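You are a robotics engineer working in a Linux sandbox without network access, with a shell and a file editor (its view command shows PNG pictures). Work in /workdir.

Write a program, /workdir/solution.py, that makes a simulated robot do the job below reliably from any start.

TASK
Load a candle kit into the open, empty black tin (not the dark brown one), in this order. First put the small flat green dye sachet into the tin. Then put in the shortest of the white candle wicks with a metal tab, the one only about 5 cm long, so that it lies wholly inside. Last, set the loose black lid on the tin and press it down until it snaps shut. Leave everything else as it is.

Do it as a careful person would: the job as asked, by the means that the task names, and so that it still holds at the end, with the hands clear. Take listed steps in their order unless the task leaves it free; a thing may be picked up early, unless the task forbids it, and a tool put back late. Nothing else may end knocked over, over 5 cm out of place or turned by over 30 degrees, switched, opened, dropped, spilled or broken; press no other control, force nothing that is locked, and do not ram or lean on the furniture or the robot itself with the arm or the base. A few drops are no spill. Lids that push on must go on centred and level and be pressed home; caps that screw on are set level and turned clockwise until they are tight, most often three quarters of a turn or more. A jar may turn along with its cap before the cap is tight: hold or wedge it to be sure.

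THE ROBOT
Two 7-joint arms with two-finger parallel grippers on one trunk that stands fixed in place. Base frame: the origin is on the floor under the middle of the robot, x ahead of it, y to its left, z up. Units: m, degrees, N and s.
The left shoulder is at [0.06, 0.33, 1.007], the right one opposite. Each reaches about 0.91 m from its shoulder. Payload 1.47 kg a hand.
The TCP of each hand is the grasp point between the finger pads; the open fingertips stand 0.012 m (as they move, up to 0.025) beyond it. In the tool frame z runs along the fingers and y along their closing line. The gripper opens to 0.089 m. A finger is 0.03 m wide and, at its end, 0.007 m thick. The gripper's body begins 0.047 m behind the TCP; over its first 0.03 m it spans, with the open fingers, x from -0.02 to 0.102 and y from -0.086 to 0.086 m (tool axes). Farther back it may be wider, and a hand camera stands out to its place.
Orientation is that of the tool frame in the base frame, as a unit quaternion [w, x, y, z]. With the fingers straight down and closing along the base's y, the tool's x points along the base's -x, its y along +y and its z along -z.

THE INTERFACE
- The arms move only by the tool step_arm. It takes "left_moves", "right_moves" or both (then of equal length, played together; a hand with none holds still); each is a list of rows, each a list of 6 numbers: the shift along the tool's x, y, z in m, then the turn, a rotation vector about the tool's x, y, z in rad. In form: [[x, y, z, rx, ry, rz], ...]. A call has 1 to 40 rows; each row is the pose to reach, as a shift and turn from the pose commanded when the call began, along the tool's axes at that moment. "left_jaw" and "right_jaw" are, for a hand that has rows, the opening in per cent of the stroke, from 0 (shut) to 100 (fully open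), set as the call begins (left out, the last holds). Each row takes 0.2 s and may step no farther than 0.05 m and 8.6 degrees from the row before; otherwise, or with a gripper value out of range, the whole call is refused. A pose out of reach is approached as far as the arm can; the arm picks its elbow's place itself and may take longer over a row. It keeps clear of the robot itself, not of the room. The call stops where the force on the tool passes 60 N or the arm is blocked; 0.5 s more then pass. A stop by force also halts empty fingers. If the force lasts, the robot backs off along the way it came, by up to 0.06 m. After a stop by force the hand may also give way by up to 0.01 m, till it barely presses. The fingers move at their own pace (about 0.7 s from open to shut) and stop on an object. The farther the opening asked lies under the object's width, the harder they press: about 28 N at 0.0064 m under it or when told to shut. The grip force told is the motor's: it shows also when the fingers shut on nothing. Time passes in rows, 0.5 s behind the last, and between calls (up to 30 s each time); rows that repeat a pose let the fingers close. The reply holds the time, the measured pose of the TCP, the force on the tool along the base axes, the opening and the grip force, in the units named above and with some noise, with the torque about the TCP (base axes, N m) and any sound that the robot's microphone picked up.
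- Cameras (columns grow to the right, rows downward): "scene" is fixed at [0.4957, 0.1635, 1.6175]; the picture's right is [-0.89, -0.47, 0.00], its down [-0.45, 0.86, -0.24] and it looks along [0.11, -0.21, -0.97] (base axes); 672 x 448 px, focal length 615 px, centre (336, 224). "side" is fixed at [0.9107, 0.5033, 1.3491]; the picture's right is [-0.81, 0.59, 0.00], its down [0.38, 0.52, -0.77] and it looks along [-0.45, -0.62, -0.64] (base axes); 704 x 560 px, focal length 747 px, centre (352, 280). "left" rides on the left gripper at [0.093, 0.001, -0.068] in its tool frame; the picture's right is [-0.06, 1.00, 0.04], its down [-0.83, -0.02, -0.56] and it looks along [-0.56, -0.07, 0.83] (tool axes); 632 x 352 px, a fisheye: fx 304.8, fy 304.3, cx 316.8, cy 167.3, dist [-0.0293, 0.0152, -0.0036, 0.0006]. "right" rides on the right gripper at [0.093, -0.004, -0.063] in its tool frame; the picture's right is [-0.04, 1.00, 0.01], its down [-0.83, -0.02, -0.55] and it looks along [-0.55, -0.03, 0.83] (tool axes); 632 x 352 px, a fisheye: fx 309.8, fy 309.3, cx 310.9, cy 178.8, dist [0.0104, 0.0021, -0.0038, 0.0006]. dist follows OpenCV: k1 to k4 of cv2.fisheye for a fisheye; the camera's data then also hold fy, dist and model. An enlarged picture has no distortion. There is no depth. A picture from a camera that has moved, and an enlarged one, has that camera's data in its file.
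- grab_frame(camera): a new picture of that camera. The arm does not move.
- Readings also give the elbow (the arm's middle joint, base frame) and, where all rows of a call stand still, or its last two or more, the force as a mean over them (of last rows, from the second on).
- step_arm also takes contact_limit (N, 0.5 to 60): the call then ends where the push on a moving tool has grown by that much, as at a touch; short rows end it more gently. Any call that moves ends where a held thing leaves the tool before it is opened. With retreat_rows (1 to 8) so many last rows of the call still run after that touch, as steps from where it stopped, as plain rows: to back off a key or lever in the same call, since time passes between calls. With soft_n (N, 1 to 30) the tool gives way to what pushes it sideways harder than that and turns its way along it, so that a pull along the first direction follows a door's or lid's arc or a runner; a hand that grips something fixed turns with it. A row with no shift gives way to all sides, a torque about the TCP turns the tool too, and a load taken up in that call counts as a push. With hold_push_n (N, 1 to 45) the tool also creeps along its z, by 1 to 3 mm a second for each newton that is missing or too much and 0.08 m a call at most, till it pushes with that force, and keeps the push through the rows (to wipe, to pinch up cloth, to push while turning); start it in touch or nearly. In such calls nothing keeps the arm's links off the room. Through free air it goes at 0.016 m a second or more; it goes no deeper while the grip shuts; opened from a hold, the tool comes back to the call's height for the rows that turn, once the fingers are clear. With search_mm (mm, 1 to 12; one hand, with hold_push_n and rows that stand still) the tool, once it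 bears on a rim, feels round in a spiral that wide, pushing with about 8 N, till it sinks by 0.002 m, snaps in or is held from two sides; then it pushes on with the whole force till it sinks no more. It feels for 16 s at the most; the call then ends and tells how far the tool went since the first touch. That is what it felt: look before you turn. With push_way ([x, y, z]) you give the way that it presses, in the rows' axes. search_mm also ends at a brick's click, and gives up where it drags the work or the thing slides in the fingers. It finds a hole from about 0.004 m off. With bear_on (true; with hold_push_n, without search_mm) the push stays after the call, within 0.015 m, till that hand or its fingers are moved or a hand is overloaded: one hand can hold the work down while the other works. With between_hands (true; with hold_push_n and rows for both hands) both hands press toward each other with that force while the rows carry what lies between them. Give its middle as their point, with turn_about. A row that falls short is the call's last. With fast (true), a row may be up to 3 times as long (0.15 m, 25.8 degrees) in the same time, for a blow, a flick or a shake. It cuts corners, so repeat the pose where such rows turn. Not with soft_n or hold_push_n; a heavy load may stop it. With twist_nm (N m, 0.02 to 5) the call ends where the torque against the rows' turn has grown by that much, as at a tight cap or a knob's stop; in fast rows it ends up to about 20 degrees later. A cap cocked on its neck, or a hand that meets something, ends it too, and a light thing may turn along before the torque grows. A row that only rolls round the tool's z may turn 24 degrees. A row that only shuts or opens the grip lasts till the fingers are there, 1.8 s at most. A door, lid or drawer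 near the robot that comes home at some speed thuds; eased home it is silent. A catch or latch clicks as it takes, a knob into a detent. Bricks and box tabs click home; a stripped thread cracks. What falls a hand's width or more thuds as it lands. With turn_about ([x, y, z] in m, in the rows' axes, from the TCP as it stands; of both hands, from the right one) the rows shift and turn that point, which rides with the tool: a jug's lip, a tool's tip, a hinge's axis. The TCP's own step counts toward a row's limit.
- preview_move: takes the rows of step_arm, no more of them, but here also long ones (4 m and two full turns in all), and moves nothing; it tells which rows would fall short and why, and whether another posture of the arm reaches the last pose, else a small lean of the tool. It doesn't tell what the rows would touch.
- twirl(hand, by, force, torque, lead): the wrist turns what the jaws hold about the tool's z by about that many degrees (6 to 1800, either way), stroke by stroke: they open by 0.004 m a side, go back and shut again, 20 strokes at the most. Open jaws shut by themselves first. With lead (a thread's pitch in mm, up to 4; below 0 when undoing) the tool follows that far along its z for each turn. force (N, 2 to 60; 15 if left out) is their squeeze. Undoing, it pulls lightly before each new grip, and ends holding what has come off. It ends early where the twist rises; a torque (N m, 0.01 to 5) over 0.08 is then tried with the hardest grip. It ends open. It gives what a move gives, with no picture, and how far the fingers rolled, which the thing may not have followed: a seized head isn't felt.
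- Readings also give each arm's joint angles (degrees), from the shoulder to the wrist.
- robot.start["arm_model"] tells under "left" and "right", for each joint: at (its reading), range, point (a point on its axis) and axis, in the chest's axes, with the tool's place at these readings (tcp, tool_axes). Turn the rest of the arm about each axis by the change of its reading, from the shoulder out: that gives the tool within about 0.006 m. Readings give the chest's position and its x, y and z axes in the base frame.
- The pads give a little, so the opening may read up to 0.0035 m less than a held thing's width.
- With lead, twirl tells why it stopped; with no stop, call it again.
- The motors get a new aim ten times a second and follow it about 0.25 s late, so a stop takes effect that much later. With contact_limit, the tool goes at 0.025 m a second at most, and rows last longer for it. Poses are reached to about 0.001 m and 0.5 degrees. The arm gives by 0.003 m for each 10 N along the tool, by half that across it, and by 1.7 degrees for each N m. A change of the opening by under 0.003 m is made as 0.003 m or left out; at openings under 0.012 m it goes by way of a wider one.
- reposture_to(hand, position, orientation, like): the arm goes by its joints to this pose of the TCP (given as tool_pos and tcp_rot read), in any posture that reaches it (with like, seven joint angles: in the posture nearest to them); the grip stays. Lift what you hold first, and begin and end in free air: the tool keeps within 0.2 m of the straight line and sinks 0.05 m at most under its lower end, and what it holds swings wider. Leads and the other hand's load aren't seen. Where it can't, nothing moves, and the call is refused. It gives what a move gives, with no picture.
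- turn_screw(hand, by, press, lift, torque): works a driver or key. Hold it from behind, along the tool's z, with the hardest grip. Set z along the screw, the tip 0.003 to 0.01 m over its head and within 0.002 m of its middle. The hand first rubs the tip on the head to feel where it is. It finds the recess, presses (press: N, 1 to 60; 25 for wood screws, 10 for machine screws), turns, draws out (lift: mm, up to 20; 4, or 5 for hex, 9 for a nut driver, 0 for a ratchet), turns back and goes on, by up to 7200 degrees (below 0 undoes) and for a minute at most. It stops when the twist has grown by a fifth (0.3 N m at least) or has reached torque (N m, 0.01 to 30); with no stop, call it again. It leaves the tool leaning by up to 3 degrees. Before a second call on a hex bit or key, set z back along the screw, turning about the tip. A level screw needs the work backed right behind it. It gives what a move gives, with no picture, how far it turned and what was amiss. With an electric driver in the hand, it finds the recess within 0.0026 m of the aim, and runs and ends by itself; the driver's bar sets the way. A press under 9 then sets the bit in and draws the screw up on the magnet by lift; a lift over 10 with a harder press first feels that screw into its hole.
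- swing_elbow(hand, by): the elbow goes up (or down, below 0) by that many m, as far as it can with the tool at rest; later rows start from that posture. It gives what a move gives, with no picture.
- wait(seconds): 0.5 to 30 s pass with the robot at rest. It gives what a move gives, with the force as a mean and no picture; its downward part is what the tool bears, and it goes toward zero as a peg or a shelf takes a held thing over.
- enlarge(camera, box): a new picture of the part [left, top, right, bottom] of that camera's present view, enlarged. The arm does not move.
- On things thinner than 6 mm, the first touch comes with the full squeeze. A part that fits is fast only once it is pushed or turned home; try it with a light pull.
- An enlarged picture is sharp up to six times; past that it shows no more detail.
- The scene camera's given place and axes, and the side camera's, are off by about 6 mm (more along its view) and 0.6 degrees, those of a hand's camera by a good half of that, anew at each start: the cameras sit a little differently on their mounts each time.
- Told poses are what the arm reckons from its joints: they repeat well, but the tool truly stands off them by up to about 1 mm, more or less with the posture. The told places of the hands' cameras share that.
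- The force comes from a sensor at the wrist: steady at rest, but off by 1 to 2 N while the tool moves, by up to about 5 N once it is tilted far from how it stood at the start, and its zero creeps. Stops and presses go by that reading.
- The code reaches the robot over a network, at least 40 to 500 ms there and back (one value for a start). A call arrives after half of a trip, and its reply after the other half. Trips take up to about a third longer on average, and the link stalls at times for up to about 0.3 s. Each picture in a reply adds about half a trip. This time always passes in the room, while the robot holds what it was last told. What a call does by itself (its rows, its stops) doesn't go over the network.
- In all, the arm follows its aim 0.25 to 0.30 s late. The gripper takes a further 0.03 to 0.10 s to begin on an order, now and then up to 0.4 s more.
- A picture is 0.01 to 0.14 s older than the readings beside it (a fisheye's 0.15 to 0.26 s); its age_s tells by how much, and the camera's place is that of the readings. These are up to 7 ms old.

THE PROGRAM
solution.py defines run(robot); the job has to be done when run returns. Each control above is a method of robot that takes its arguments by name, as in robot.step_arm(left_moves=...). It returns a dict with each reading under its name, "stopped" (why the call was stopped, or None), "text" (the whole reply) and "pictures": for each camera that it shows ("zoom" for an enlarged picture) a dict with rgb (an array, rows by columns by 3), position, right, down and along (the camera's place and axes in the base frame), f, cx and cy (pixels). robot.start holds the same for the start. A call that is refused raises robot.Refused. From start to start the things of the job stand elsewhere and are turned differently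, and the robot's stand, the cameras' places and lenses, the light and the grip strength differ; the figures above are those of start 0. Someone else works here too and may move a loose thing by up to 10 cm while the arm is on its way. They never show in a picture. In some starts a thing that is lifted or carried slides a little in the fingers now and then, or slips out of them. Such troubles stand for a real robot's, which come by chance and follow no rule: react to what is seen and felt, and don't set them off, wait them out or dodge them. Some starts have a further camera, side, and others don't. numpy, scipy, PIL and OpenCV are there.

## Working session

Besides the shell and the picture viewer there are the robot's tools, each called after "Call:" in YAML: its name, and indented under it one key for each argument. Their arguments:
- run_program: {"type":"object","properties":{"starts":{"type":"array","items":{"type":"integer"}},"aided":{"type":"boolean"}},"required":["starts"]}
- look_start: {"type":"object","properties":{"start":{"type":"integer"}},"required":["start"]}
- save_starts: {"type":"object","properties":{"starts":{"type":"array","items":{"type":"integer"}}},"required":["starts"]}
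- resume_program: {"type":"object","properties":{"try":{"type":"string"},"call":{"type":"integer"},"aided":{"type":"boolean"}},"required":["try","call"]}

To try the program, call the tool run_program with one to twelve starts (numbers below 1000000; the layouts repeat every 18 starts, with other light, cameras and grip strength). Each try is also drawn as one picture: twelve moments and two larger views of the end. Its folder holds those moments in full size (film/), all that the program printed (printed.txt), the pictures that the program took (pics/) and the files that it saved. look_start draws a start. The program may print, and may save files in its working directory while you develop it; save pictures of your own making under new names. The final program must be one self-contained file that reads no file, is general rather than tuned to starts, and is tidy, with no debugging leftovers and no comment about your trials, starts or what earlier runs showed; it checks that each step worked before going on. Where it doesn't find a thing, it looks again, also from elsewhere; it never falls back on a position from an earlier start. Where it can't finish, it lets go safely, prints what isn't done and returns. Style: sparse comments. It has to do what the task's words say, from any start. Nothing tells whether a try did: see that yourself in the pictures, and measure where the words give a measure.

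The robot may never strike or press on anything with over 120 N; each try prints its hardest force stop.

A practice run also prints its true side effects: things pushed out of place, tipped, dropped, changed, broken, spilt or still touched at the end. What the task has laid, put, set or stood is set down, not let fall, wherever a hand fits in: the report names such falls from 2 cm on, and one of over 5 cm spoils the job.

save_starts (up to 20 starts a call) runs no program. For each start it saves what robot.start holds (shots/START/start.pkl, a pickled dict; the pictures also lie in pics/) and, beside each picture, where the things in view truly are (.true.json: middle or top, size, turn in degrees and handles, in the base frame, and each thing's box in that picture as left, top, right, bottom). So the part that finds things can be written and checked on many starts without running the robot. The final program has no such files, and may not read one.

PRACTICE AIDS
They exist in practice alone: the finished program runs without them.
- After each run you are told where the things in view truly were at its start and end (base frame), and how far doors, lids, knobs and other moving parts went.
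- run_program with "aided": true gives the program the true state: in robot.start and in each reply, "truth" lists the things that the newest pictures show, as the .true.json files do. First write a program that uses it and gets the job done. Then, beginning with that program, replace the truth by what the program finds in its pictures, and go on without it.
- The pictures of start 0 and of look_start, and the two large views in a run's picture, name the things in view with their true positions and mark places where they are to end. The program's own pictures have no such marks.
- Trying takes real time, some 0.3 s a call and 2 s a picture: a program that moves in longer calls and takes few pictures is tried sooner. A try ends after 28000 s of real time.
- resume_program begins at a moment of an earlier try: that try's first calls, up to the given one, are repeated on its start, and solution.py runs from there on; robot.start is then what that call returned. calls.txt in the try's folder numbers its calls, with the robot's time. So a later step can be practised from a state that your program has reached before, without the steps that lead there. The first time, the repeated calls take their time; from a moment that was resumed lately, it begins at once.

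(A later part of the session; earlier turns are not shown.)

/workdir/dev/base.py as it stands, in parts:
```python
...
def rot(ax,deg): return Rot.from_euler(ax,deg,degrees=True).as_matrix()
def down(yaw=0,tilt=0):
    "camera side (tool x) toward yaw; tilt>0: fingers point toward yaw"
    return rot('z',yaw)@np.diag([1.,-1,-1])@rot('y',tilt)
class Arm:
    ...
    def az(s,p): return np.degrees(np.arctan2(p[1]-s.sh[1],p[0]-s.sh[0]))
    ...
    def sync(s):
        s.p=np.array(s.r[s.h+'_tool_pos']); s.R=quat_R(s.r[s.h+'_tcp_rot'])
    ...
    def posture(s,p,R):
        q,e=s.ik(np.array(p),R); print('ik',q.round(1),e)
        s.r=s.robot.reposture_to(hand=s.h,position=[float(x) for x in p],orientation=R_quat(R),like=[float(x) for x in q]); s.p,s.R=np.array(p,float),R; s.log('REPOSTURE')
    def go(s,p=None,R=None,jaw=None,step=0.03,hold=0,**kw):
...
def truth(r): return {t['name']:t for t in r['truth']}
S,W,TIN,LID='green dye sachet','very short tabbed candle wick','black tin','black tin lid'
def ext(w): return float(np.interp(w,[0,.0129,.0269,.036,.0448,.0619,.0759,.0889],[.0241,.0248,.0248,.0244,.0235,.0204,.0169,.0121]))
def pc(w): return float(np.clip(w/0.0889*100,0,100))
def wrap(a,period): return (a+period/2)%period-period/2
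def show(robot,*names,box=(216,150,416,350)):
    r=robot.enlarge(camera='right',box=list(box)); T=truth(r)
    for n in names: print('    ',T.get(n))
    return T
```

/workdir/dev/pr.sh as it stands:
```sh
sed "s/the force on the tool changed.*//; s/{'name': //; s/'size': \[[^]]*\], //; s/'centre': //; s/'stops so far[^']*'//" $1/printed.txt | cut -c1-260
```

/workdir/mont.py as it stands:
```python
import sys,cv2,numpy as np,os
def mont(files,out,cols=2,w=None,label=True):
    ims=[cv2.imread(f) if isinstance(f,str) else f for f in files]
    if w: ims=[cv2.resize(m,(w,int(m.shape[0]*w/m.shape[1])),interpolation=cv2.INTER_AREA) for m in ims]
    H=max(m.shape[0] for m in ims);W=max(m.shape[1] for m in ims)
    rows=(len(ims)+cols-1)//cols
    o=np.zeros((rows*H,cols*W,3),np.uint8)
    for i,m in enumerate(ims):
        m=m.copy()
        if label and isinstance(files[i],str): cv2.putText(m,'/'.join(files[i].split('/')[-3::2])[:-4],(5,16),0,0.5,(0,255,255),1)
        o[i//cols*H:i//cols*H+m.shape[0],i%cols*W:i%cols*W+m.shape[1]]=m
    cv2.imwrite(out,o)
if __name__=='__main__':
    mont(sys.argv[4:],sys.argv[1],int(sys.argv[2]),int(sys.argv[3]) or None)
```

Call:
run_program:
  starts: [3]
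  aided: true

```text
start 3: the program ran to its end; ended at 111 s after 56 calls; force stops 0; side effects: none; picture: runs/010_start3/film.png
truly, at the start (base frame, m): green dye sachet middle [0.645, -0.024, 0.692], turned -54.0 degrees; black tin middle [0.565, -0.063, 0.708], turned 107.0 degrees; very short tabbed candle wick middle [0.559, 0.025, 0.694], turned 28.0 degrees; scale unit key middle [0.595, 0.299, 0.712], slid to -0.0 (shut 0.0, open 0.001); scale tare key middle [0.595, 0.318, 0.712], slid to -0.0 (shut 0.0, open 0.001); white paper serviette middle [0.674, 0.207, 0.693], its own corners [[0.606, 0.229, 0.691], [0.613, 0.236, 0.692], [0.73, 0.249, 0.692], [0.721, 0.254, 0.692]], 53% lying open; scale power key middle [0.596, 0.337, 0.712], slid to -0.0 (shut 0.0, open 0.001); dark blue rag middle [0.663, -0.182, 0.697], its own corners [[0.574, -0.135, 0.693], [0.616, -0.115, 0.694], [0.752, -0.177, 0.693], [0.725, -0.136, 0.693]], 55% lying open; white kitchen scale middle [0.669, 0.35, 0.707], turned -91.0 degrees; wick sticker middle [0.769, 0.192, 0.691], turned -136.0 degrees; wooden craft stick middle [0.815, 0.08, 0.745], turned -130.0 degrees; wooden craft stick middle [0.828, 0.155, 0.749], turned -141.0 degrees; wooden craft stick middle [0.837, 0.127, 0.747], turned 145.0 degrees; black tin lid middle [0.746, -0.065, 0.696], turned -123.0 degrees; purple wax bowl middle [0.84, 0.109, 0.719], turned -18.0 degrees; wooden craft stick middle [0.861, 0.08, 0.748], turned -134.0 degrees
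truly, at the end (base frame, m): green dye sachet middle [0.594, -0.018, 0.692], turned -35.0 degrees; black tin middle [0.567, -0.063, 0.708], turned 110.0 degrees; very short tabbed candle wick middle [0.565, -0.06, 0.698], turned 29.0 degrees; black tin lid middle [0.567, -0.063, 0.721], turned -123.0 degrees; dark blue rag middle [0.663, -0.182, 0.697], its own corners [[0.574, -0.135, 0.693], [0.616, -0.115, 0.694], [0.752, -0.177, 0.693], [0.725, -0.136, 0.693]], 55% lying open; thermometer unit key middle [0.832, -0.046, 0.704], slid to -0.0 (shut 0.0, open 0.001); thermometer power key middle [0.829, -0.012, 0.704], slid to -0.0 (shut 0.0, open 0.001); probe thermometer middle [0.834, -0.062, 0.697], turned 121.0 degrees; wooden craft stick middle [0.815, 0.08, 0.745], turned -130.0 degrees; probe sheath middle [0.838, -0.119, 0.697], turned 96.0 degrees; waxy gold tin middle [0.821, -0.195, 0.71], turned -92.0 degrees; white paper serviette middle [0.674, 0.207, 0.693], its own corners [[0.606, 0.229, 0.691], [0.613, 0.236, 0.692], [0.73, 0.249, 0.692], [0.721, 0.254, 0.692]], 53% lying open; copper tin lid middle [0.872, -0.074, 0.698], turned -87.0 degrees; scale tare key middle [0.595, 0.318, 0.712], slid to -0.0 (shut 0.0, open 0.001); scale power key middle [0.596, 0.337, 0.712], slid to -0.0 (shut 0.0, open 0.001); scale unit key middle [0.595, 0.299, 0.712], slid to -0.0 (shut 0.0, open 0.001)
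truly, parts that move: scale unit key slides from 0 (shut) to 1 (open) mm: -0 at the start, -0 to -0 on the way, -0 at the end; scale tare key slides from 0 (shut) to 1 (open) mm: -0 at the start, -0 to -0 on the way, -0 at the end; scale power key slides from 0 (shut) to 1 (open) mm: -0 at the start, -0 to -0 on the way, -0 at the end; thermometer power key slides from 0 (shut) to 1 (open) mm: -0 at the start, -0 to -0 on the way, -0 at the end; thermometer unit key slides from 0 (shut) to 1 (open) mm: -0 at the start, -0 to -0 on the way, -0 at the end
```

```bash
cd /workdir; R=$(ls -d runs/* | tail -1); bash dev/pr.sh $R | sed 's/T \[[^]]*\]//' | tail -n +9; P=$R/pics; python3 mont.py /tmp/a.png 5 310 $(ls $P/*zoom.png)
```

```text
GO [ 0.5674 -0.0612  0.7658] None {} t 19.0 p [0.5669, -0.0612, 0.767] F [-0.56, 0.07, 0.03]  w 0.0171 0.0 ['stopped in row 8 (right hand): the held thing left the tool; the commanded pose is now the measured one']
     'green dye sachet', [0.56, -0.068, 0.696], 'yaw': -54.0, 'tilt': 0, 'foot_top_z': [0.695, 0.697]}
GO [ 0.5674 -0.0612  0.7178] None {'contact_limit': 3} t 25.2 p [0.5675, -0.0609, 0.7216] F [-0.2, 0.1, 0.4]  w 0.0171 0.1 ["stopped in row 25 (right hand): 
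     'green dye sachet', [0.561, -0.067, 0.695], 'yaw': -54.0, 'tilt': 0, 'foot_top_z': [0.694, 0.696]}
     'black tin', [0.564, -0.063, 0.708], 'yaw': 107.0, 'tilt': 0, 'foot_top_z': [0.691, 0.725]}
GO [ 0.5675 -0.0609  0.7216] 26.996625421822273 {} t 27.2 p [0.5677, -0.0609, 0.7221] F [0.16, -0.21, 0.83]  w 0.0213 0.0 []
     'green dye sachet', [0.561, -0.066, 0.696], 'yaw': -56.0, 'tilt': 0, 'foot_top_z': [0.695, 0.697]}
     'black tin', [0.567, -0.062, 0.708], 'yaw': 103.0, 'tilt': 0, 'foot_top_z': [0.691, 0.725]}
GO [ 0.5674 -0.0612  0.7458] None {} t 30.3 p [0.567, -0.0616, 0.7465] F [0.1, 0.0, -0.2]  w 0.0213 0.1 []
     'green dye sachet', [0.56, -0.067, 0.72], 'yaw': -56.0, 'tilt': 0, 'foot_top_z': [0.718, 0.721]}
     'black tin', [0.566, -0.063, 0.732], 'yaw': 103.0, 'tilt': 0, 'foot_top_z': [0.715, 0.749]}
GO [ 0.5674 -0.0612  0.7458] 37.120359955005625 {} t 32.5 p [0.5669, -0.0617, 0.7461] F [0.01, 0.19, -0.34]  w 0.0304 0.0 []
GO [ 0.5674 -0.0612  0.7758] None {} t 34.7 p [0.567, -0.0614, 0.7755] F [-0.4, 0.2, -0.2]  w 0.0304 0.1 []
     'green dye sachet', [0.562, -0.066, 0.749], 'yaw': -56.0, 'tilt': 2, 'foot_top_z': [0.747, 0.75]}
     'black tin', [0.566, -0.062, 0.761], 'yaw': 103.0, 'tilt': 2, 'foot_top_z': [0.742, 0.78]}
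GO [0.559  0.025  0.7758] 28.1214848143982 {} t 37.1 p [0.5586, 0.0245, 0.7756] F [0.1, 0.3, 0.3]  w 0.0255 0.1 []
GO [0.559  0.025  0.7308] None {} t 39.2 p [0.5584, 0.0244, 0.7308] F [-0.08, 0.26, 0.31]  w 0.0255 0.0 []
GO [0.559  0.025  0.7108] None {'contact_limit': 2} t 42.0 p [0.5586, 0.0241, 0.716] F [-0.3, 0.1, 0.6]  w 0.0255 0.0 ["stopped in row 10 (right hand): 
     'very short tabbed candle wick', [0.559, 0.025, 0.694], 'yaw': 28.0, 'tilt': 8, 'foot_top_z': [0.686, 0.702]}
GO [0.5586 0.0241 0.716 ] 0 {} t 44.6 p [0.5586, 0.0241, 0.7161] F [-0.25, 0.39, 0.53]  w 0.0053 26.7 []
     'very short tabbed candle wick', [0.56, 0.022, 0.694], 'yaw': 28.0, 'tilt': 6, 'foot_top_z': [0.686, 0.702]}
GO [0.559  0.025  0.7658] None {} t 47.8 p [0.5587, 0.0253, 0.7658] F [-0.3, 0.2, 0.0]  w 0.0053 26.0 []
     'very short tabbed candle wick', [0.56, 0.023, 0.744], 'yaw': 28.0, 'tilt': 6, 'foot_top_z': [0.736, 0.752]}
GO [ 0.564  -0.061   0.7658] None {} t 50.5 p [0.5645, -0.0607, 0.7651] F [-0.23, 0.14, 0.33]  w 0.0053 26.2 []
GO [ 0.564  -0.061   0.7188] None {'contact_limit': 2} t 56.5 p [0.5648, -0.0604, 0.7197] F [0.0, 0.1, 0.4]  w 0.0053 26.4 ["stopped in row 24 (right hand): 
     'very short tabbed candle wick', [0.567, -0.063, 0.698], 'yaw': 28.0, 'tilt': 6, 'foot_top_z': [0.69, 0.706]}
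     'green dye sachet', [0.583, -0.033, 0.705], 'yaw': -36.0, 'tilt': 87, 'foot_top_z': [0.691, 0.719]}
     'black tin', [0.567, -0.068, 0.708], 'yaw': 108.0, 'tilt': 0, 'foot_top_z': [0.691, 0.725]}
GO [ 0.5648 -0.0604  0.7197] 17.99775028121485 {} t 58.8 p [0.5647, -0.0605, 0.7198] F [0.07, 0.09, 0.4]  w 0.0161 0.0 []
GO [ 0.564  -0.061   0.7858] None {} t 62.5 p [0.5632, -0.0611, 0.7856] F [-0.2, 0.2, 0.1]  w 0.0161 0.2 []
     'very short tabbed candle wick', [0.566, -0.058, 0.698], 'yaw': 30.0, 'tilt': 6, 'foot_top_z': [0.69, 0.706]}
     'green dye sachet', [0.583, -0.033, 0.705], 'yaw': -36.0, 'tilt': 87, 'foot_top_z': [0.691, 0.719]}
     'black tin', [0.566, -0.063, 0.708], 'yaw': 110.0, 'tilt': 0, 'foot_top_z': [0.691, 0.725]}
GO [ 0.7466 -0.0648  0.7865] 86.61417322834644 {} t 65.9 p [0.7455, -0.0641, 0.7881] F [0.0, 1.0, 0.4]  w 0.0766 0.0 []
GO [ 0.7466 -0.0648  0.7165] None {} t 69.3 p [0.7466, -0.0643, 0.7176] F [-0.11, 0.46, 0.1]  w 0.0766 0.0 []
GO [ 0.7466 -0.0648  0.7165] 64.1169853768279 {} t 71.7 p [0.7468, -0.0642, 0.7177] F [-0.18, 0.37, 1.12]  w 0.064 27.5 []
GO [ 0.7466 -0.0648  0.7615] None {} t 73.5 p [0.7456, -0.0644, 0.7621] F [-0.2, 0.3, -0.1]  w 0.064 27.1 []
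     'black tin lid', [0.745, -0.065, 0.741], 'yaw': -123.0, 'tilt': 0, 'foot_top_z': [0.735, 0.746]}
GO [ 0.5666 -0.0628  0.7615] None {} t 77.1 p [0.5662, -0.063, 0.7612] F [-0.49, 0.55, -0.05]  w 0.064 26.8 []
     'black tin lid', [0.565, -0.063, 0.74], 'yaw': -123.0, 'tilt': 0, 'foot_top_z': [0.734, 0.746]}
     'black tin', [0.566, -0.063, 0.708], 'yaw': 110.0, 'tilt': 0, 'foot_top_z': [0.691, 0.725]}
GO [ 0.5666 -0.0628  0.7365] None {'contact_limit': 5} t 83.3 p [0.567, -0.0631, 0.7436] F [-0.4, 0.3, 0.9]  w 0.064 27.0 ["stopped in row 24 (right hand): 
     'black tin lid', [0.566, -0.063, 0.722], 'yaw': -123.0, 'tilt': 0, 'foot_top_z': [0.717, 0.728]}
     'black tin', [0.566, -0.063, 0.708], 'yaw': 110.0, 'tilt': 0, 'foot_top_z': [0.691, 0.725]}
GO [ 0.567  -0.0631  0.7436] 86.61417322834644 {} t 85.6 p [0.5661, -0.0634, 0.7438] F [-0.07, 0.48, 0.16]  w 0.0766 0.0 []
GO [ 0.567  -0.0631  0.7936] None {} t 87.0 p [0.5655, -0.0635, 0.7932] F [-0.3, 0.2, -0.1]  w 0.0766 0.1 []
     'black tin lid', [0.566, -0.063, 0.722], 'yaw': -123.0, 'tilt': 0, 'foot_top_z': [0.717, 0.728]}
     'black tin', [0.566, -0.063, 0.708], 'yaw': 110.0, 'tilt': 0, 'foot_top_z': [0.691, 0.725]}
GO [ 0.565 -0.063  0.77 ] 0 {} t 89.4 p [0.5638, -0.0629, 0.77] F [-0.38, 0.44, 0.08]  w 0.0 22.9 []
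GO [ 0.565 -0.063  0.745] None {'contact_limit': 5} t 94.8 p [0.5648, -0.0622, 0.7523] F [-0.5, 0.3, 1.1]  w 0.0 22.1 ["stopped in row 23 (right hand): 
GO [ 0.5648 -0.0622  0.7523] None {'hold_push_n': 10} t 97.4 p [0.5656, -0.0618, 0.7519] F [-2.38, -0.33, 8.71]  w 0.0 22.5 []
     'black tin lid', [0.568, -0.063, 0.722], 'yaw': -123.0, 'tilt': 0, 'foot_top_z': [0.716, 0.728]}
     'black tin', [0.567, -0.063, 0.708], 'yaw': 110.0, 'tilt': 0, 'foot_top_z': [0.691, 0.725]}
GO [ 0.5656 -0.0618  0.7519] None {'hold_push_n': 20} t 100.4 p [0.568, -0.0607, 0.7504] F [-5.33, -2.09, 18.48]  w 0.0 22.2 ['heard: snap']
     'black tin lid', [0.57, -0.061, 0.721], 'yaw': -123.0, 'tilt': 0, 'foot_top_z': [0.715, 0.727]}
     'black tin', [0.57, -0.061, 0.707], 'yaw': 110.0, 'tilt': 0, 'foot_top_z': [0.69, 0.724]}
GO [ 0.568  -0.0607  0.7504] None {'hold_push_n': 30} t 103.4 p [0.57, -0.0595, 0.7501] F [-6.84, -2.54, 28.68]  w 0.0 22.3 []
     'black tin lid', [0.572, -0.06, 0.721], 'yaw': -123.0, 'tilt': 0, 'foot_top_z': [0.715, 0.726]}
     'black tin', [0.572, -0.06, 0.707], 'yaw': 110.0, 'tilt': 0, 'foot_top_z': [0.69, 0.724]}
GO [ 0.57   -0.0595  0.7501] None {'hold_push_n': 45} t 106.4 p [0.5728, -0.058, 0.7501] F [-9.5, -4.21, 43.18]  w 0.0 21.9 []
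     'black tin lid', [0.575, -0.059, 0.721], 'yaw': -123.0, 'tilt': 0, 'foot_top_z': [0.715, 0.726]}
     'black tin', [0.575, -0.059, 0.707], 'yaw': 110.0, 'tilt': 0, 'foot_top_z': [0.69, 0.724]}
GO [ 0.5728 -0.058   0.8101] None {} t 110.3 p [0.5644, -0.0624, 0.7805] F [-0.5, 0.5, 0.1]  w 0.0 22.9 []
     'black tin lid', [0.567, -0.063, 0.721], 'yaw': -123.0, 'tilt': 0, 'foot_top_z': [0.716, 0.727]}
     'black tin', [0.567, -0.063, 0.708], 'yaw': 110.0, 'tilt': 0, 'foot_top_z': [0.691, 0.725]}
     'very short tabbed candle wick', [0.565, -0.06, 0.698], 'yaw': 29.0, 'tilt': 32, 'foot_top_z': [0.688, 0.708]}
     'green dye sachet', [0.594, -0.018, 0.692], 'yaw': -35.0, 'tilt': 180, 'foot_top_z': [0.691, 0.693]}
                                                                                                                                                                                                                                                                    
```

View /tmp/a.png

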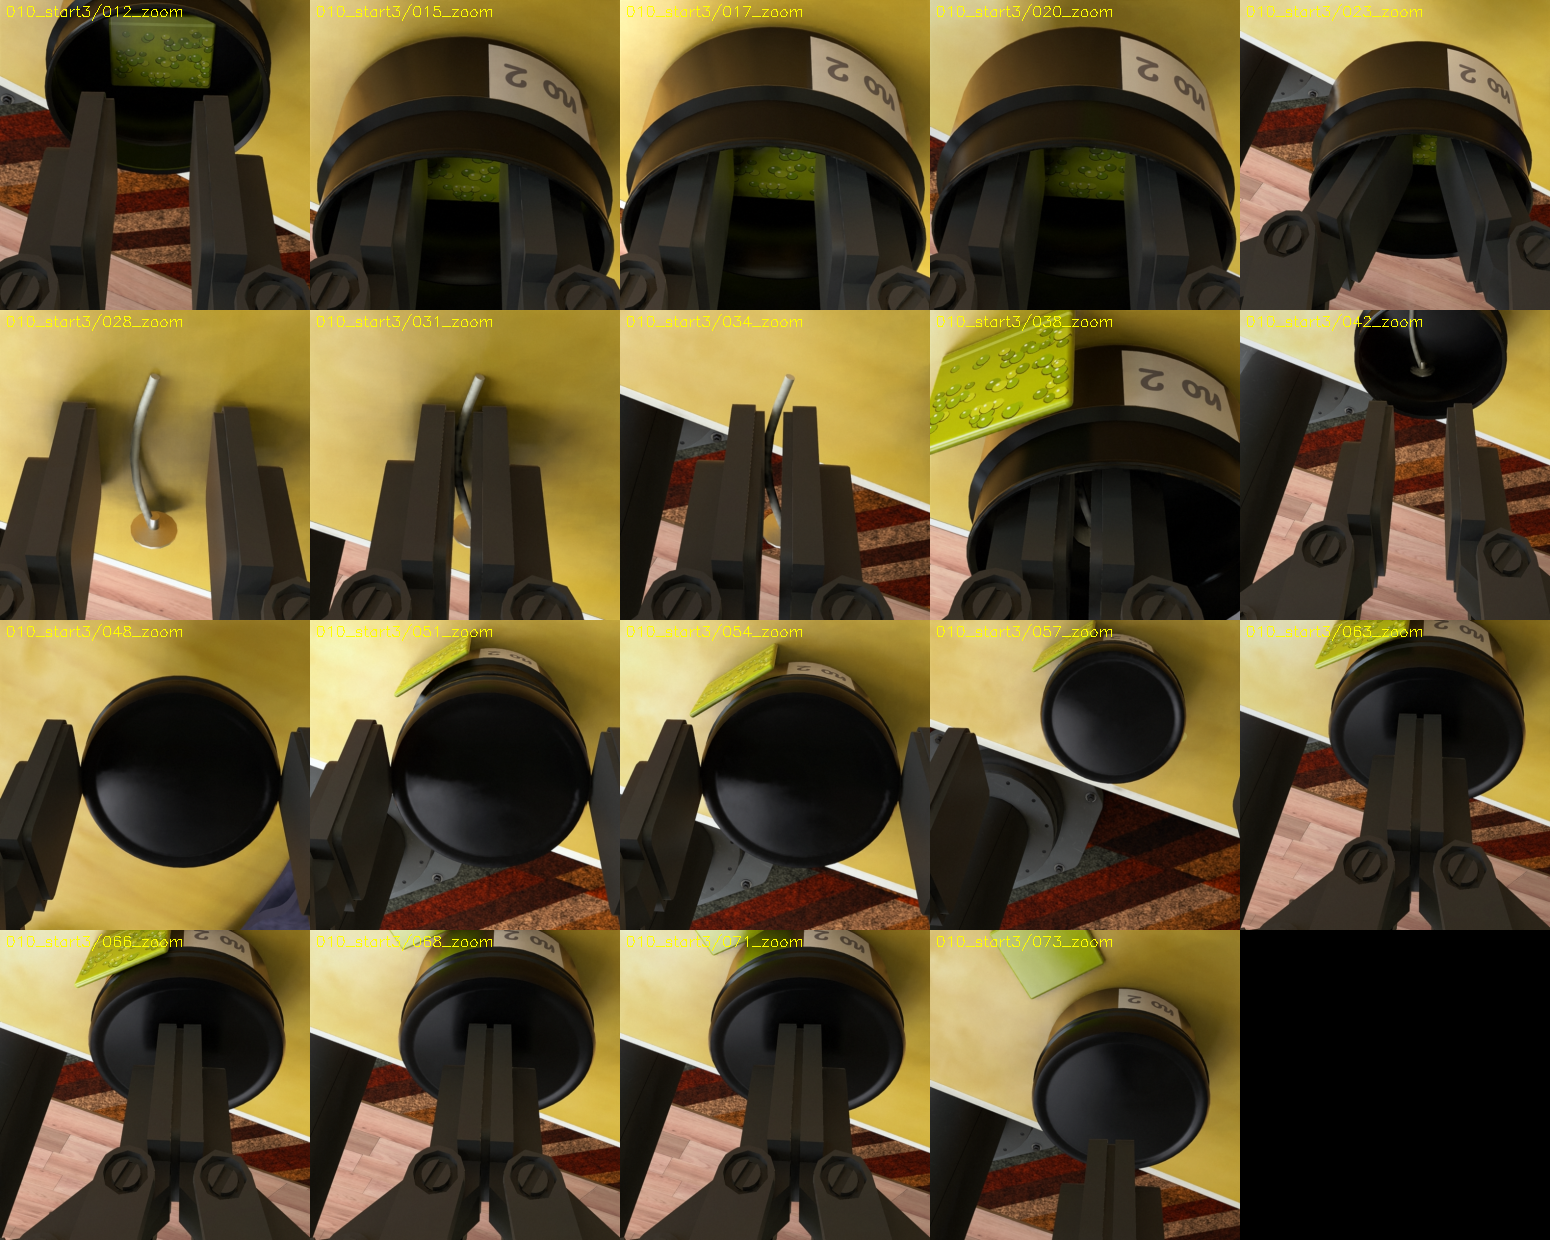

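```bash
cd /workdir; cat dev/base.py > solution.py; cat >> solution.py <<'E'
def run(robot):
    T=truth(robot.start); z0,zt=T[TIN]['foot_top_z']; tin=np.array(T[TIN]['centre']); tin[2]=z0
    a=Arm(robot,'right'); b=Arm(robot,'left')
    b.go([0.42,0.33,z0+0.3])
    B=(265,190,400,325)
    up=lambda d:np.array([0,0,d])
    c0=c=np.array(T[S]['centre']); w=T[S]['size'][0]; c[2]=z0
    yaw=a.az(c)+wrap(T[S]['yaw']+90-a.az(c),180)
    R=down(yaw,25); K=np.array([-0.012,0,ext(w)]); g=c-R@K
    a.posture(g+up(.15),R)
    log=a.log; a.log=lambda t:None
    f=lambda s:(np.round((np.array(s['foot_top_z'])-z0)*1000).astype(int).tolist(),s['tilt'])
    for fr,tilt in [(fr,t) for fr in (0.5,0.45,0.4,0.3,0) for t in (18,32)]:
        c=np.array(T[S]['centre']); c[2]=z0
        yaw=yaw+wrap(T[S]['yaw']+90-yaw,180)
        R=down(yaw,tilt); g=c-R@K
        a.go(g+up(0.007),R,jaw=pc(w+0.007),hold=2)
        a.go(g-up(0.008),step=0.001,contact_limit=2); zc=a.p[2]
        a.go([g[0],g[1],zc-0.002],hold=1)
        r=a.go(jaw=pc(w*fr),hold=4); o=[f(truth(r)[S]),r['right_gripper_width'],r['right_grip_force']]
        r=a.go(g+up(0.02),step=0.005); o+=[f(truth(r)[S])]
        show(robot,box=B)
        for k in range(4):
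            a.go(g+up(0.02)+[0.02,0,0],step=0.02); r=a.go(g+up(0.02),step=0.02,hold=8)
        o+=[f(truth(r)[S]),r['right_gripper_width'],r['right_grip_force']]
        g=c0-R@K; r=a.go(g+up(0.025)); p1=np.array(truth(r)[S]['centre'])
        r=a.go(jaw=pc(w+0.002),hold=3); T=truth(r); o+=[f(T[S]),((T[S]['centre']-p1)*1000).round()]
        print('fr',fr,tilt,*o)
    a.go(a.p+up(0.06))
    c=np.array(T[LID]['centre']); D=T[LID]['size'][1]
    tilt=25; R=down(a.az(c),tilt)
    off=R@np.array([-0.008,0,ext(D)]); low=(R@np.array([-0.015,0,ext(D)]))[2]
    g=np.array([c[0]-off[0],c[1]-off[1],z0+0.0015-low])
    a.go(g+[0,0,0.07],R,jaw=pc(D+0.014))
    a.go(g,step=0.01,hold=2)
    a.go(jaw=pc(D-0.006),hold=5)
    a.go(g+[0,0,0.045],step=0.01)
    t=show(robot); h=a.p[2]
    t=truth(robot.grab_frame(camera='right'))
    for dx,dy in [(0,0),(1.5,0),(-1.5,0),(0,1.5),(0,-1.5),(2.5,0),(-2.5,0),(0,2.5),(0,-2.5),(4,0),(-4,0),(0,4),(6,0)]:
        tc=np.array(t[TIN]['centre']) if TIN in t else tin
        d=tc-t[LID]['centre']+rot('z',a.az(c))@[dx/1000,dy/1000,0]; d[2]=0
        a.sync(); r=a.go(a.p+d,step=0.02,hold=2)
        if TIN not in t: r=robot.grab_frame(camera='right')
        t0=truth(r)
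        r=a.go(a.p+[0,0,-0.025],step=0.001,contact_limit=4); t=truth(r)
        print('off',dx,dy,(np.array(t0[LID]['centre'])-t0[TIN]['centre']).round(4)*1000,(np.array(t[LID]['centre'])-t[TIN]['centre']).round(4)*1000,t[LID]['tilt'],t[TIN]['tilt'],r['right_tool_pos'],r['right_force'],r['right_torque'],r.get('heard'))
        r=a.go([a.p[0],a.p[1],h],step=0.004); t=truth(r)
    d=np.array(t[TIN]['centre'])-t[LID]['centre']; d[2]=0
    a.sync(); a.go(a.p+d,hold=2)
    a.log=log
    a.go(a.p+[0,0,-0.025],step=0.001,contact_limit=4)
    for k in range(5): a.go(a.p-up(0.004),step=0.001,hold=2)
    show(robot,LID,TIN)
    a.go(a.p+up(0.02),step=0.002); a.go(jaw=100,hold=3); a.go(a.p+up(0.05))
    print(' '*3000)
E
```

```text
(no output)
```

Call:
run_program:
  starts: [3,4]
  aided: true

```text
start 3: the program ran to its end; ended at 432 s after 219 calls; force stops 0; side effects: none; picture: runs/011_start3/film.png
truly, at the start (base frame, m): green dye sachet middle [0.645, -0.024, 0.692], turned -54.0 degrees; black tin middle [0.565, -0.063, 0.708], turned 107.0 degrees; very short tabbed candle wick middle [0.559, 0.025, 0.694], turned 28.0 degrees; scale unit key middle [0.595, 0.299, 0.712], slid to -0.0 (shut 0.0, open 0.001); scale tare key middle [0.595, 0.318, 0.712], slid to -0.0 (shut 0.0, open 0.001); white paper serviette middle [0.674, 0.207, 0.693], its own corners [[0.606, 0.229, 0.691], [0.613, 0.236, 0.692], [0.73, 0.249, 0.692], [0.721, 0.254, 0.692]], 53% lying open; scale power key middle [0.596, 0.337, 0.712], slid to -0.0 (shut 0.0, open 0.001); dark blue rag middle [0.663, -0.182, 0.697], its own corners [[0.574, -0.135, 0.693], [0.616, -0.115, 0.694], [0.752, -0.177, 0.693], [0.725, -0.136, 0.693]], 55% lying open; white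 kitchen scale middle [0.669, 0.35, 0.707], turned -91.0 degrees; wick sticker middle [0.769, 0.192, 0.691], turned -136.0 degrees; wooden craft stick middle [0.815, 0.08, 0.745], turned -130.0 degrees; wooden craft stick middle [0.828, 0.155, 0.749], turned -141.0 degrees; wooden craft stick middle [0.837, 0.127, 0.747], turned 145.0 degrees; black tin lid middle [0.746, -0.065, 0.696], turned -123.0 degrees; purple wax bowl middle [0.84, 0.109, 0.719], turned -18.0 degrees; wooden craft stick middle [0.861, 0.08, 0.748], turned -134.0 degrees
truly, at the end (base frame, m): green dye sachet middle [0.644, -0.024, 0.692], turned -52.0 degrees; black tin middle [0.566, -0.065, 0.708], turned 103.0 degrees; very short tabbed candle wick middle [0.559, 0.025, 0.694], turned 28.0 degrees; black tin lid middle [0.565, -0.065, 0.722], turned -132.0 degrees; dark blue rag middle [0.663, -0.182, 0.697], its own corners [[0.574, -0.135, 0.693], [0.616, -0.115, 0.694], [0.752, -0.177, 0.693], [0.725, -0.136, 0.693]], 55% lying open; thermometer unit key middle [0.832, -0.046, 0.704], slid to -0.0 (shut 0.0, open 0.001); thermometer power key middle [0.829, -0.012, 0.704], slid to -0.0 (shut 0.0, open 0.001); probe thermometer middle [0.834, -0.062, 0.697], turned 121.0 degrees; wooden craft stick middle [0.815, 0.08, 0.745], turned -130.0 degrees; probe sheath middle [0.838, -0.119, 0.697], turned 96.0 degrees; waxy gold tin middle [0.821, -0.195, 0.71], turned -92.0 degrees; white paper serviette middle [0.674, 0.207, 0.693], its own corners [[0.606, 0.229, 0.691], [0.613, 0.236, 0.692], [0.73, 0.249, 0.692], [0.721, 0.254, 0.692]], 53% lying open; copper tin lid middle [0.872, -0.074, 0.698], turned -87.0 degrees; scale tare key middle [0.595, 0.318, 0.712], slid to -0.0 (shut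 0.0, open 0.001); scale power key middle [0.596, 0.337, 0.712], slid to -0.0 (shut 0.0, open 0.001); scale unit key middle [0.595, 0.299, 0.712], slid to -0.0 (shut 0.0, open 0.001)
truly, parts that move: scale unit key slides from 0 (shut) to 1 (open) mm: -0 at the start, -0 to -0 on the way, -0 at the end; scale tare key slides from 0 (shut) to 1 (open) mm: -0 at the start, -0 to -0 on the way, -0 at the end; scale power key slides from 0 (shut) to 1 (open) mm: -0 at the start, -0 to -0 on the way, -0 at the end; thermometer power key slides from 0 (shut) to 1 (open) mm: -0 at the start, -0 to -0 on the way, -0 at the end; thermometer unit key slides from 0 (shut) to 1 (open) mm: -0 at the start, -0 to -0 on the way, -0 at the end; lighter button slides from 0 (shut) to 4 (open) mm: -0 at the start, -0 to -0 on the way, -0 at the end

start 4: the program ran to its end; ended at 403 s after 219 calls; force stops 0; side effects: none; picture: runs/011_start4/film.png
truly, at the start (base frame, m): green dye sachet middle [0.649, -0.047, 0.694], turned 17.0 degrees; black tin middle [0.611, 0.065, 0.709], turned -68.0 degrees; very short tabbed candle wick middle [0.632, -0.095, 0.696], turned -3.0 degrees; dark blue rag middle [0.715, -0.218, 0.699], its own corners [[0.628, -0.169, 0.695], [0.67, -0.15, 0.696], [0.804, -0.215, 0.695], [0.778, -0.174, 0.695]], 55% lying open; black tin lid middle [0.799, -0.105, 0.698], turned -143.0 degrees; scale unit key middle [0.642, 0.248, 0.713], slid to -0.0 (shut 0.0, open 0.001); scale tare key middle [0.641, 0.267, 0.713], slid to -0.0 (shut 0.0, open 0.001); scale power key middle [0.64, 0.286, 0.713], slid to -0.0 (shut 0.0, open 0.001); waxy gold tin middle [0.868, -0.234, 0.712], turned -64.0 degrees; probe sheath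 middle [0.89, -0.159, 0.699], turned 94.0 degrees; white kitchen scale middle [0.712, 0.303, 0.709], turned -88.0 degrees; white paper serviette middle [0.736, 0.166, 0.695], its own corners [[0.67, 0.19, 0.693], [0.677, 0.196, 0.693], [0.792, 0.207, 0.694], [0.784, 0.212, 0.694]], 53% lying open
truly, at the end (base frame, m): green dye sachet middle [0.648, -0.048, 0.694], turned 12.0 degrees; black tin middle [0.613, 0.065, 0.709], turned -67.0 degrees; very short tabbed candle wick middle [0.632, -0.095, 0.696], turned -3.0 degrees; black tin lid middle [0.613, 0.065, 0.724], turned -140.0 degrees; white paper serviette middle [0.736, 0.166, 0.695], its own corners [[0.67, 0.19, 0.693], [0.677, 0.196, 0.693], [0.792, 0.207, 0.694], [0.784, 0.212, 0.694]], 53% lying open; scale unit key middle [0.642, 0.248, 0.713], slid to -0.0 (shut 0.0, open 0.001); scale tare key middle [0.641, 0.267, 0.713], slid to -0.0 (shut 0.0, open 0.001); scale power key middle [0.64, 0.286, 0.713], slid to -0.0 (shut 0.0, open 0.001); wick sticker middle [0.822, 0.145, 0.693], turned -124.0 degrees; wooden craft stick middle [0.872, 0.038, 0.747], turned -132.0 degrees; white kitchen scale middle [0.712, 0.303, 0.709], turned -88.0 degrees; wooden craft stick middle [0.887, 0.111, 0.75], turned -143.0 degrees; wax crumb middle [0.851, 0.179, 0.694], turned 6.0 degrees; wax crumb middle [0.855, 0.173, 0.694], turned -144.0 degrees; wooden craft stick middle [0.895, 0.084, 0.748], turned 144.0 degrees; purple wax bowl middle [0.897, 0.065, 0.72], turned -20.0 degrees
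truly, parts that move: scale unit key slides from 0 (shut) to 1 (open) mm: -0 at the start, -0 to -0 on the way, -0 at the end; scale tare key slides from 0 (shut) to 1 (open) mm: -0 at the start, -0 to -0 on the way, -0 at the end; scale power key slides from 0 (shut) to 1 (open) mm: -0 at the start, -0 to -0 on the way, -0 at the end; lighter button slides from 0 (shut) to 4 (open) mm: -0 at the start, -0 to -0 on the way, -0 at the end; thermometer unit key slides from 0 (shut) to 1 (open) mm: -0 at the start, -0 to -0 on the way, -0 at the end; thermometer power key slides from 0 (shut) to 1 (open) mm: -0 at the start, -0 to -0 on the way, -0 at the end
```

```bash
cd /workdir; for R in $(ls -d runs/* | tail -2); do bash dev/pr.sh $R | sed 's/T \[[^]]*\]//' | tail -n +4 | grep -v '^  *$'; done; python3 mont.py /tmp/a.png 7 220 $(for R in $(ls -d runs/* | tail -2); do ls $R/pics/*zoom.png | head -10; done)
```

```text
fr 0.5 18 ([1, 12], 0) 0.0161 0.1 ([21, 32], 1) ([20, 32], 1) 0.0161 0.0 ([0, 2], 0) [  0.   0. -29.]
fr 0.5 32 ([1, 12], 0) 0.0164 0.1 ([20, 31], 0) ([20, 31], 0) 0.0157 0.8 ([0, 2], 0) [  0.  -1. -29.]
fr 0.45 18 ([2, 13], 1) 0.0129 1.3 ([17, 28], 1) ([16, 27], 1) 0.0123 0.6 ([0, 2], 0) [  0.   1. -26.]
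fr 0.45 32 ([1, 12], 7) 0.0109 4.2 ([19, 31], 7) ([19, 32], 7) 0.0112 0.2 ([0, 2], 0) [ -6.   8. -29.]
fr 0.4 18 ([0, 11], 0) 0.0105 9.3 ([19, 30], 0) ([20, 31], 1) 0.0105 9.1 ([0, 2], 0) [  1.  -1. -30.]
fr 0.4 32 ([0, 11], 0) 0.0119 0.9 ([19, 30], 1) ([19, 30], 1) 0.0115 0.8 ([0, 2], 0) [  3.  -3. -28.]
fr 0.3 18 ([0, 12], 5) 0.0109 16.4 ([19, 31], 5) ([19, 31], 5) 0.0109 17.6 ([0, 2], 0) [  5.  -5. -29.]
fr 0.3 32 ([2, 13], 0) 0.0109 17.0 ([20, 31], 0) ([20, 31], 0) 0.0109 16.5 ([0, 2], 0) [ -1.  -1. -30.]
fr 0 18 ([2, 13], 0) 0.0105 28.3 ([20, 31], 0) ([20, 31], 0) 0.0105 28.5 ([0, 2], 0) [  0.   0. -30.]
fr 0 32 ([2, 13], 1) 0.0109 27.7 ([20, 31], 1) ([20, 31], 1) 0.0109 27.5 ([0, 2], 0) [  0.   0. -30.]
off 0 0 [ 0. -1. 33.] [ 0.  1. 14.] 0 0 [0.5649, -0.0638, 0.7435] [-0.6, 0.2, 0.3] [-0.05, -0.1, 0.03] None
off 1.5 0 [ 2.  0. 33.] [ 3.  1. 19.] 13 0 [0.5674, -0.0637, 0.7479] [-0.2, 0.2, 1.3] [-0.02, -0.09, 0.03] None
off -1.5 0 [-1.  0. 33.] [-2. -1. 19.] 12 0 [0.5636, -0.0653, 0.7475] [-1.0, 0.3, 1.1] [-0.04, -0.16, 0.0] None
off 0 1.5 [-1.  2. 33.] [ 1.  2. 23.] 1 0 [0.5649, -0.0627, 0.7515] [-0.3, 0.0, 1.0] [-0.05, -0.13, 0.04] None
off 0 -1.5 [ 2. -1. 33.] [ 1.  0. 15.] 1 0 [0.5658, -0.0654, 0.7433] [-0.9, 0.3, 1.2] [-0.05, -0.15, 0.02] None
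off 2.5 0 [ 3.  2. 33.] [ 3.  1. 19.] 14 0 [0.5687, -0.0644, 0.7475] [-0.4, 0.6, 0.8] [-0.06, -0.11, 0.02] None
off -2.5 0 [-2. -1. 34.] [-5. -1. 19.] 14 0 [0.5635, -0.0667, 0.7474] [-0.4, 0.3, 0.7] [-0.04, -0.1, 0.03] None
off 0 2.5 [-1.  2. 34.] [ 2.  2. 22.] 0 0 [0.5682, -0.063, 0.7506] [-0.2, 0.3, 1.1] [-0.06, -0.13, 0.04] None
off 0 -2.5 [ 2. -1. 34.] [ 1. -2. 22.] 0 0 [0.5675, -0.0673, 0.7504] [-0.9, 0.0, 0.6] [0.02, -0.13, 0.03] None
off 4 0 [ 4.  2. 33.] [ 4.  1. 22.] 0 0 [0.5705, -0.0642, 0.7505] [-0.9, 0.0, 0.8] [-0.03, -0.12, 0.03] None
off -4 0 [-4. -2. 34.] [-3. -2. 22.] 1 0 [0.5628, -0.0675, 0.7503] [-0.6, 0.1, 0.9] [-0.07, -0.13, 0.02] None
off 0 4 [-2.  3. 33.] [-3.  3. 22.] 0 0 [0.5648, -0.0622, 0.7507] [-0.6, 0.0, 0.5] [-0.05, -0.11, 0.03] None
off 6 0 [ 6.  3. 34.] [ 7.  3. 22.] 1 0 [0.5739, -0.0627, 0.7505] [-0.9, -0.1, 0.7] [-0.01, -0.13, 0.05] None
GO [ 0.5667 -0.0651  0.7368] None {'contact_limit': 4} t 414.3 p [0.5675, -0.0642, 0.7427] F [-0.9, -0.4, 1.0]  w 0.0633 25.8 ["stopped in row 24 (right hand): 
GO [ 0.5675 -0.0642  0.7387] None {} t 416.5 p [0.568, -0.0643, 0.7424] F [-2.12, -0.88, 6.75]  w 0.0633 25.6 []
GO [ 0.5675 -0.0642  0.7347] None {} t 418.7 p [0.5689, -0.064, 0.742] F [-3.59, -1.69, 11.26]  w 0.0633 25.4 []
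GO [ 0.5675 -0.0642  0.7307] None {} t 420.9 p [0.5696, -0.0635, 0.7406] F [-5.05, -2.49, 16.96]  w 0.0626 26.1 []
GO [ 0.5675 -0.0642  0.7267] None {} t 423.2 p [0.5707, -0.063, 0.738] F [-4.26, -2.16, 17.6]  w 0.0623 24.4 []
GO [ 0.5675 -0.0642  0.7227] None {} t 425.4 p [0.5703, -0.0632, 0.7312] F [-1.69, -0.22, 12.16]  w 0.0623 16.5 []
     'black tin lid', [0.569, -0.063, 0.722], 'yaw': -132.0, 'tilt': 0, 'foot_top_z': [0.716, 0.728]}
     'black tin', [0.569, -0.063, 0.708], 'yaw': 103.0, 'tilt': 0, 'foot_top_z': [0.691, 0.725]}
GO [ 0.5675 -0.0642  0.7427] None {} t 428.7 p [0.5674, -0.0646, 0.7428] F [-1.6, -0.6, 0.3]  w 0.0623 15.9 []
GO [ 0.5675 -0.0642  0.7427] 100 {} t 430.7 p [0.5675, -0.0645, 0.7427] F [-1.37, -0.58, 0.38]  w 0.0889 0.1 []
GO [ 0.5675 -0.0642  0.7927] None {} t 432.1 p [0.5671, -0.0649, 0.792] F [-1.1, -0.5, 0.5]  w 0.0889 0.1 []
fr 0.5 18 ([1, 12], 0) 0.0155 1.5 ([20, 31], 0) ([20, 31], 0) 0.0151 0.1 ([0, 2], 0) [  1.   0. -29.]
fr 0.5 32 ([1, 12], 0) 0.016 0.0 ([20, 31], 0) ([20, 30], 0) 0.016 0.8 ([0, 2], 0) [  1.  -1. -28.]
fr 0.45 18 ([2, 12], 0) 0.0111 2.0 ([21, 32], 0) ([20, 31], 0) 0.0107 0.9 ([0, 2], 0) [  0.   0. -29.]
fr 0.45 32 ([1, 12], 0) 0.0141 1.5 ([19, 30], 0) ([19, 30], 0) 0.0137 0.6 ([0, 2], 0) [  0.   0. -29.]
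fr 0.4 18 ([1, 12], 0) 0.0105 4.4 ([20, 31], 0) ([20, 31], 0) 0.0105 4.2 ([0, 2], 0) [  0.  -1. -29.]
fr 0.4 32 ([1, 12], 2) 0.0105 10.5 ([19, 30], 2) ([19, 30], 2) 0.0105 9.9 ([0, 2], 0) [  0.  -1. -28.]
fr 0.3 18 ([0, 2], 0) 0.0088 0.1 ([0, 2], 0) ([0, 2], 0) 0.0092 0.1 ([0, 2], 0) [0. 0. 0.]
fr 0.3 32 ([0, 2], 0) 0.0097 0.0 ([0, 2], 0) ([0, 2], 0) 0.0097 0.1 ([0, 2], 0) [0. 0. 0.]
fr 0 18 ([2, 12], 1) 0.0105 27.4 ([20, 31], 1) ([21, 31], 1) 0.0105 27.6 ([0, 2], 0) [  0.  -1. -29.]
fr 0 32 ([1, 12], 2) 0.0105 27.7 ([18, 30], 2) ([18, 30], 2) 0.0105 28.2 ([0, 2], 0) [ -1.  -1. -28.]
off 0 0 [ 1.  0. 34.] [ 0.  0. 15.] 0 0 [0.6099, 0.0652, 0.7444] [-0.4, 0.0, 0.1] [0.01, -0.09, 0.0] None
off 1.5 0 [ 2.  1. 35.] [ 1.  1. 23.] 0 0 [0.6113, 0.0654, 0.7521] [-0.4, -0.2, 0.2] [0.04, -0.04, 0.02] None
off -1.5 0 [-2.  0. 35.] [-1.  0. 22.] 4 0 [0.6082, 0.0638, 0.7518] [-0.4, 0.0, -0.5] [0.0, -0.09, 0.0] None
off 0 1.5 [-1.  2. 35.] [-1.  2. 23.] 0 0 [0.6097, 0.0663, 0.7521] [-0.1, -0.4, 0.7] [0.04, -0.06, 0.02] None
off 0 -1.5 [ 0. -1. 35.] [ 1. -1. 23.] 0 0 [0.6119, 0.0632, 0.7521] [-0.1, 0.1, 0.3] [0.01, -0.03, 0.0] None
off 2.5 0 [ 2.  1. 35.] [ 3.  2. 23.] 0 0 [0.614, 0.0664, 0.752] [-0.3, 0.1, 0.2] [0.02, -0.05, 0.0] None
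off -2.5 0 [-2. -1. 35.] [-2. -1. 23.] 0 0 [0.6085, 0.0636, 0.752] [-0.3, 0.0, 0.5] [0.02, -0.05, 0.0] None
off 0 2.5 [ 0.  2. 35.] [ 0.  3. 23.] 1 0 [0.6117, 0.0669, 0.7523] [-0.4, -0.2, 0.7] [0.02, -0.07, 0.02] None
off 0 -2.5 [ 1. -2. 34.] [ 1. -1. 23.] 0 0 [0.6113, 0.063, 0.752] [-0.4, 0.2, 0.5] [0.0, -0.07, 0.0] None
off 4 0 [ 3.  1. 35.] [ 4.  1. 23.] 0 0 [0.6151, 0.0656, 0.7521] [-0.4, 0.3, 0.4] [-0.02, -0.06, -0.01] None
off -4 0 [-3. -2. 35.] [-3. -1. 23.] 0 0 [0.608, 0.0629, 0.7521] [-0.1, -0.2, 0.4] [0.04, -0.05, 0.02] None
off 0 4 [-1.  4. 35.] [-1.  4. 23.] 0 0 [0.6103, 0.0687, 0.7521] [-0.3, 0.2, 0.3] [-0.01, -0.1, 0.0] None
off 6 0 [ 6.  1. 35.] [ 7.  2. 23.] 0 0 [0.6174, 0.0666, 0.7519] [-0.2, 0.3, 0.0] [-0.02, -0.06, -0.02] None
GO [0.611  0.0641 0.7396] None {'contact_limit': 4} t 386.0 p [0.6113, 0.0646, 0.7443] F [0.0, 0.1, 0.7]  w 0.0628 16.3 ["stopped in row 26 (right hand): 
GO [0.6113 0.0646 0.7403] None {} t 388.1 p [0.6117, 0.0651, 0.7441] F [-0.9, 0.01, 5.12]  w 0.0628 16.6 []
GO [0.6113 0.0646 0.7363] None {} t 390.2 p [0.6123, 0.0653, 0.7443] F [-1.62, -0.56, 9.94]  w 0.0628 16.9 []
GO [0.6113 0.0646 0.7323] None {} t 392.3 p [0.6133, 0.0662, 0.7441] F [-2.13, -1.17, 14.59]  w 0.0628 16.6 []
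GO [0.6113 0.0646 0.7283] None {} t 394.4 p [0.614, 0.0666, 0.7441] F [-3.22, -1.94, 18.35]  w 0.0628 16.9 []
GO [0.6113 0.0646 0.7243] None {} t 396.5 p [0.6117, 0.0654, 0.73] F [-1.41, -0.23, 8.22]  w 0.0619 14.8 []
     'black tin lid', [0.615, 0.066, 0.724], 'yaw': -140.0, 'tilt': 0, 'foot_top_z': [0.718, 0.73]}
     'black tin', [0.615, 0.066, 0.709], 'yaw': -66.0, 'tilt': 0, 'foot_top_z': [0.693, 0.726]}
GO [0.6113 0.0646 0.7443] None {} t 399.6 p [0.6104, 0.0645, 0.7447] F [-0.1, 0.2, -0.6]  w 0.0619 14.8 []
GO [0.6113 0.0646 0.7443] 100 {} t 401.5 p [0.6103, 0.0645, 0.7445] F [-0.23, 0.06, -0.4]  w 0.0888 0.2 []
GO [0.6113 0.0646 0.7943] None {} t 402.7 p [0.6103, 0.0647, 0.7947] F [-0.5, -0.1, -0.3]  w 0.0888 0.1 []
```

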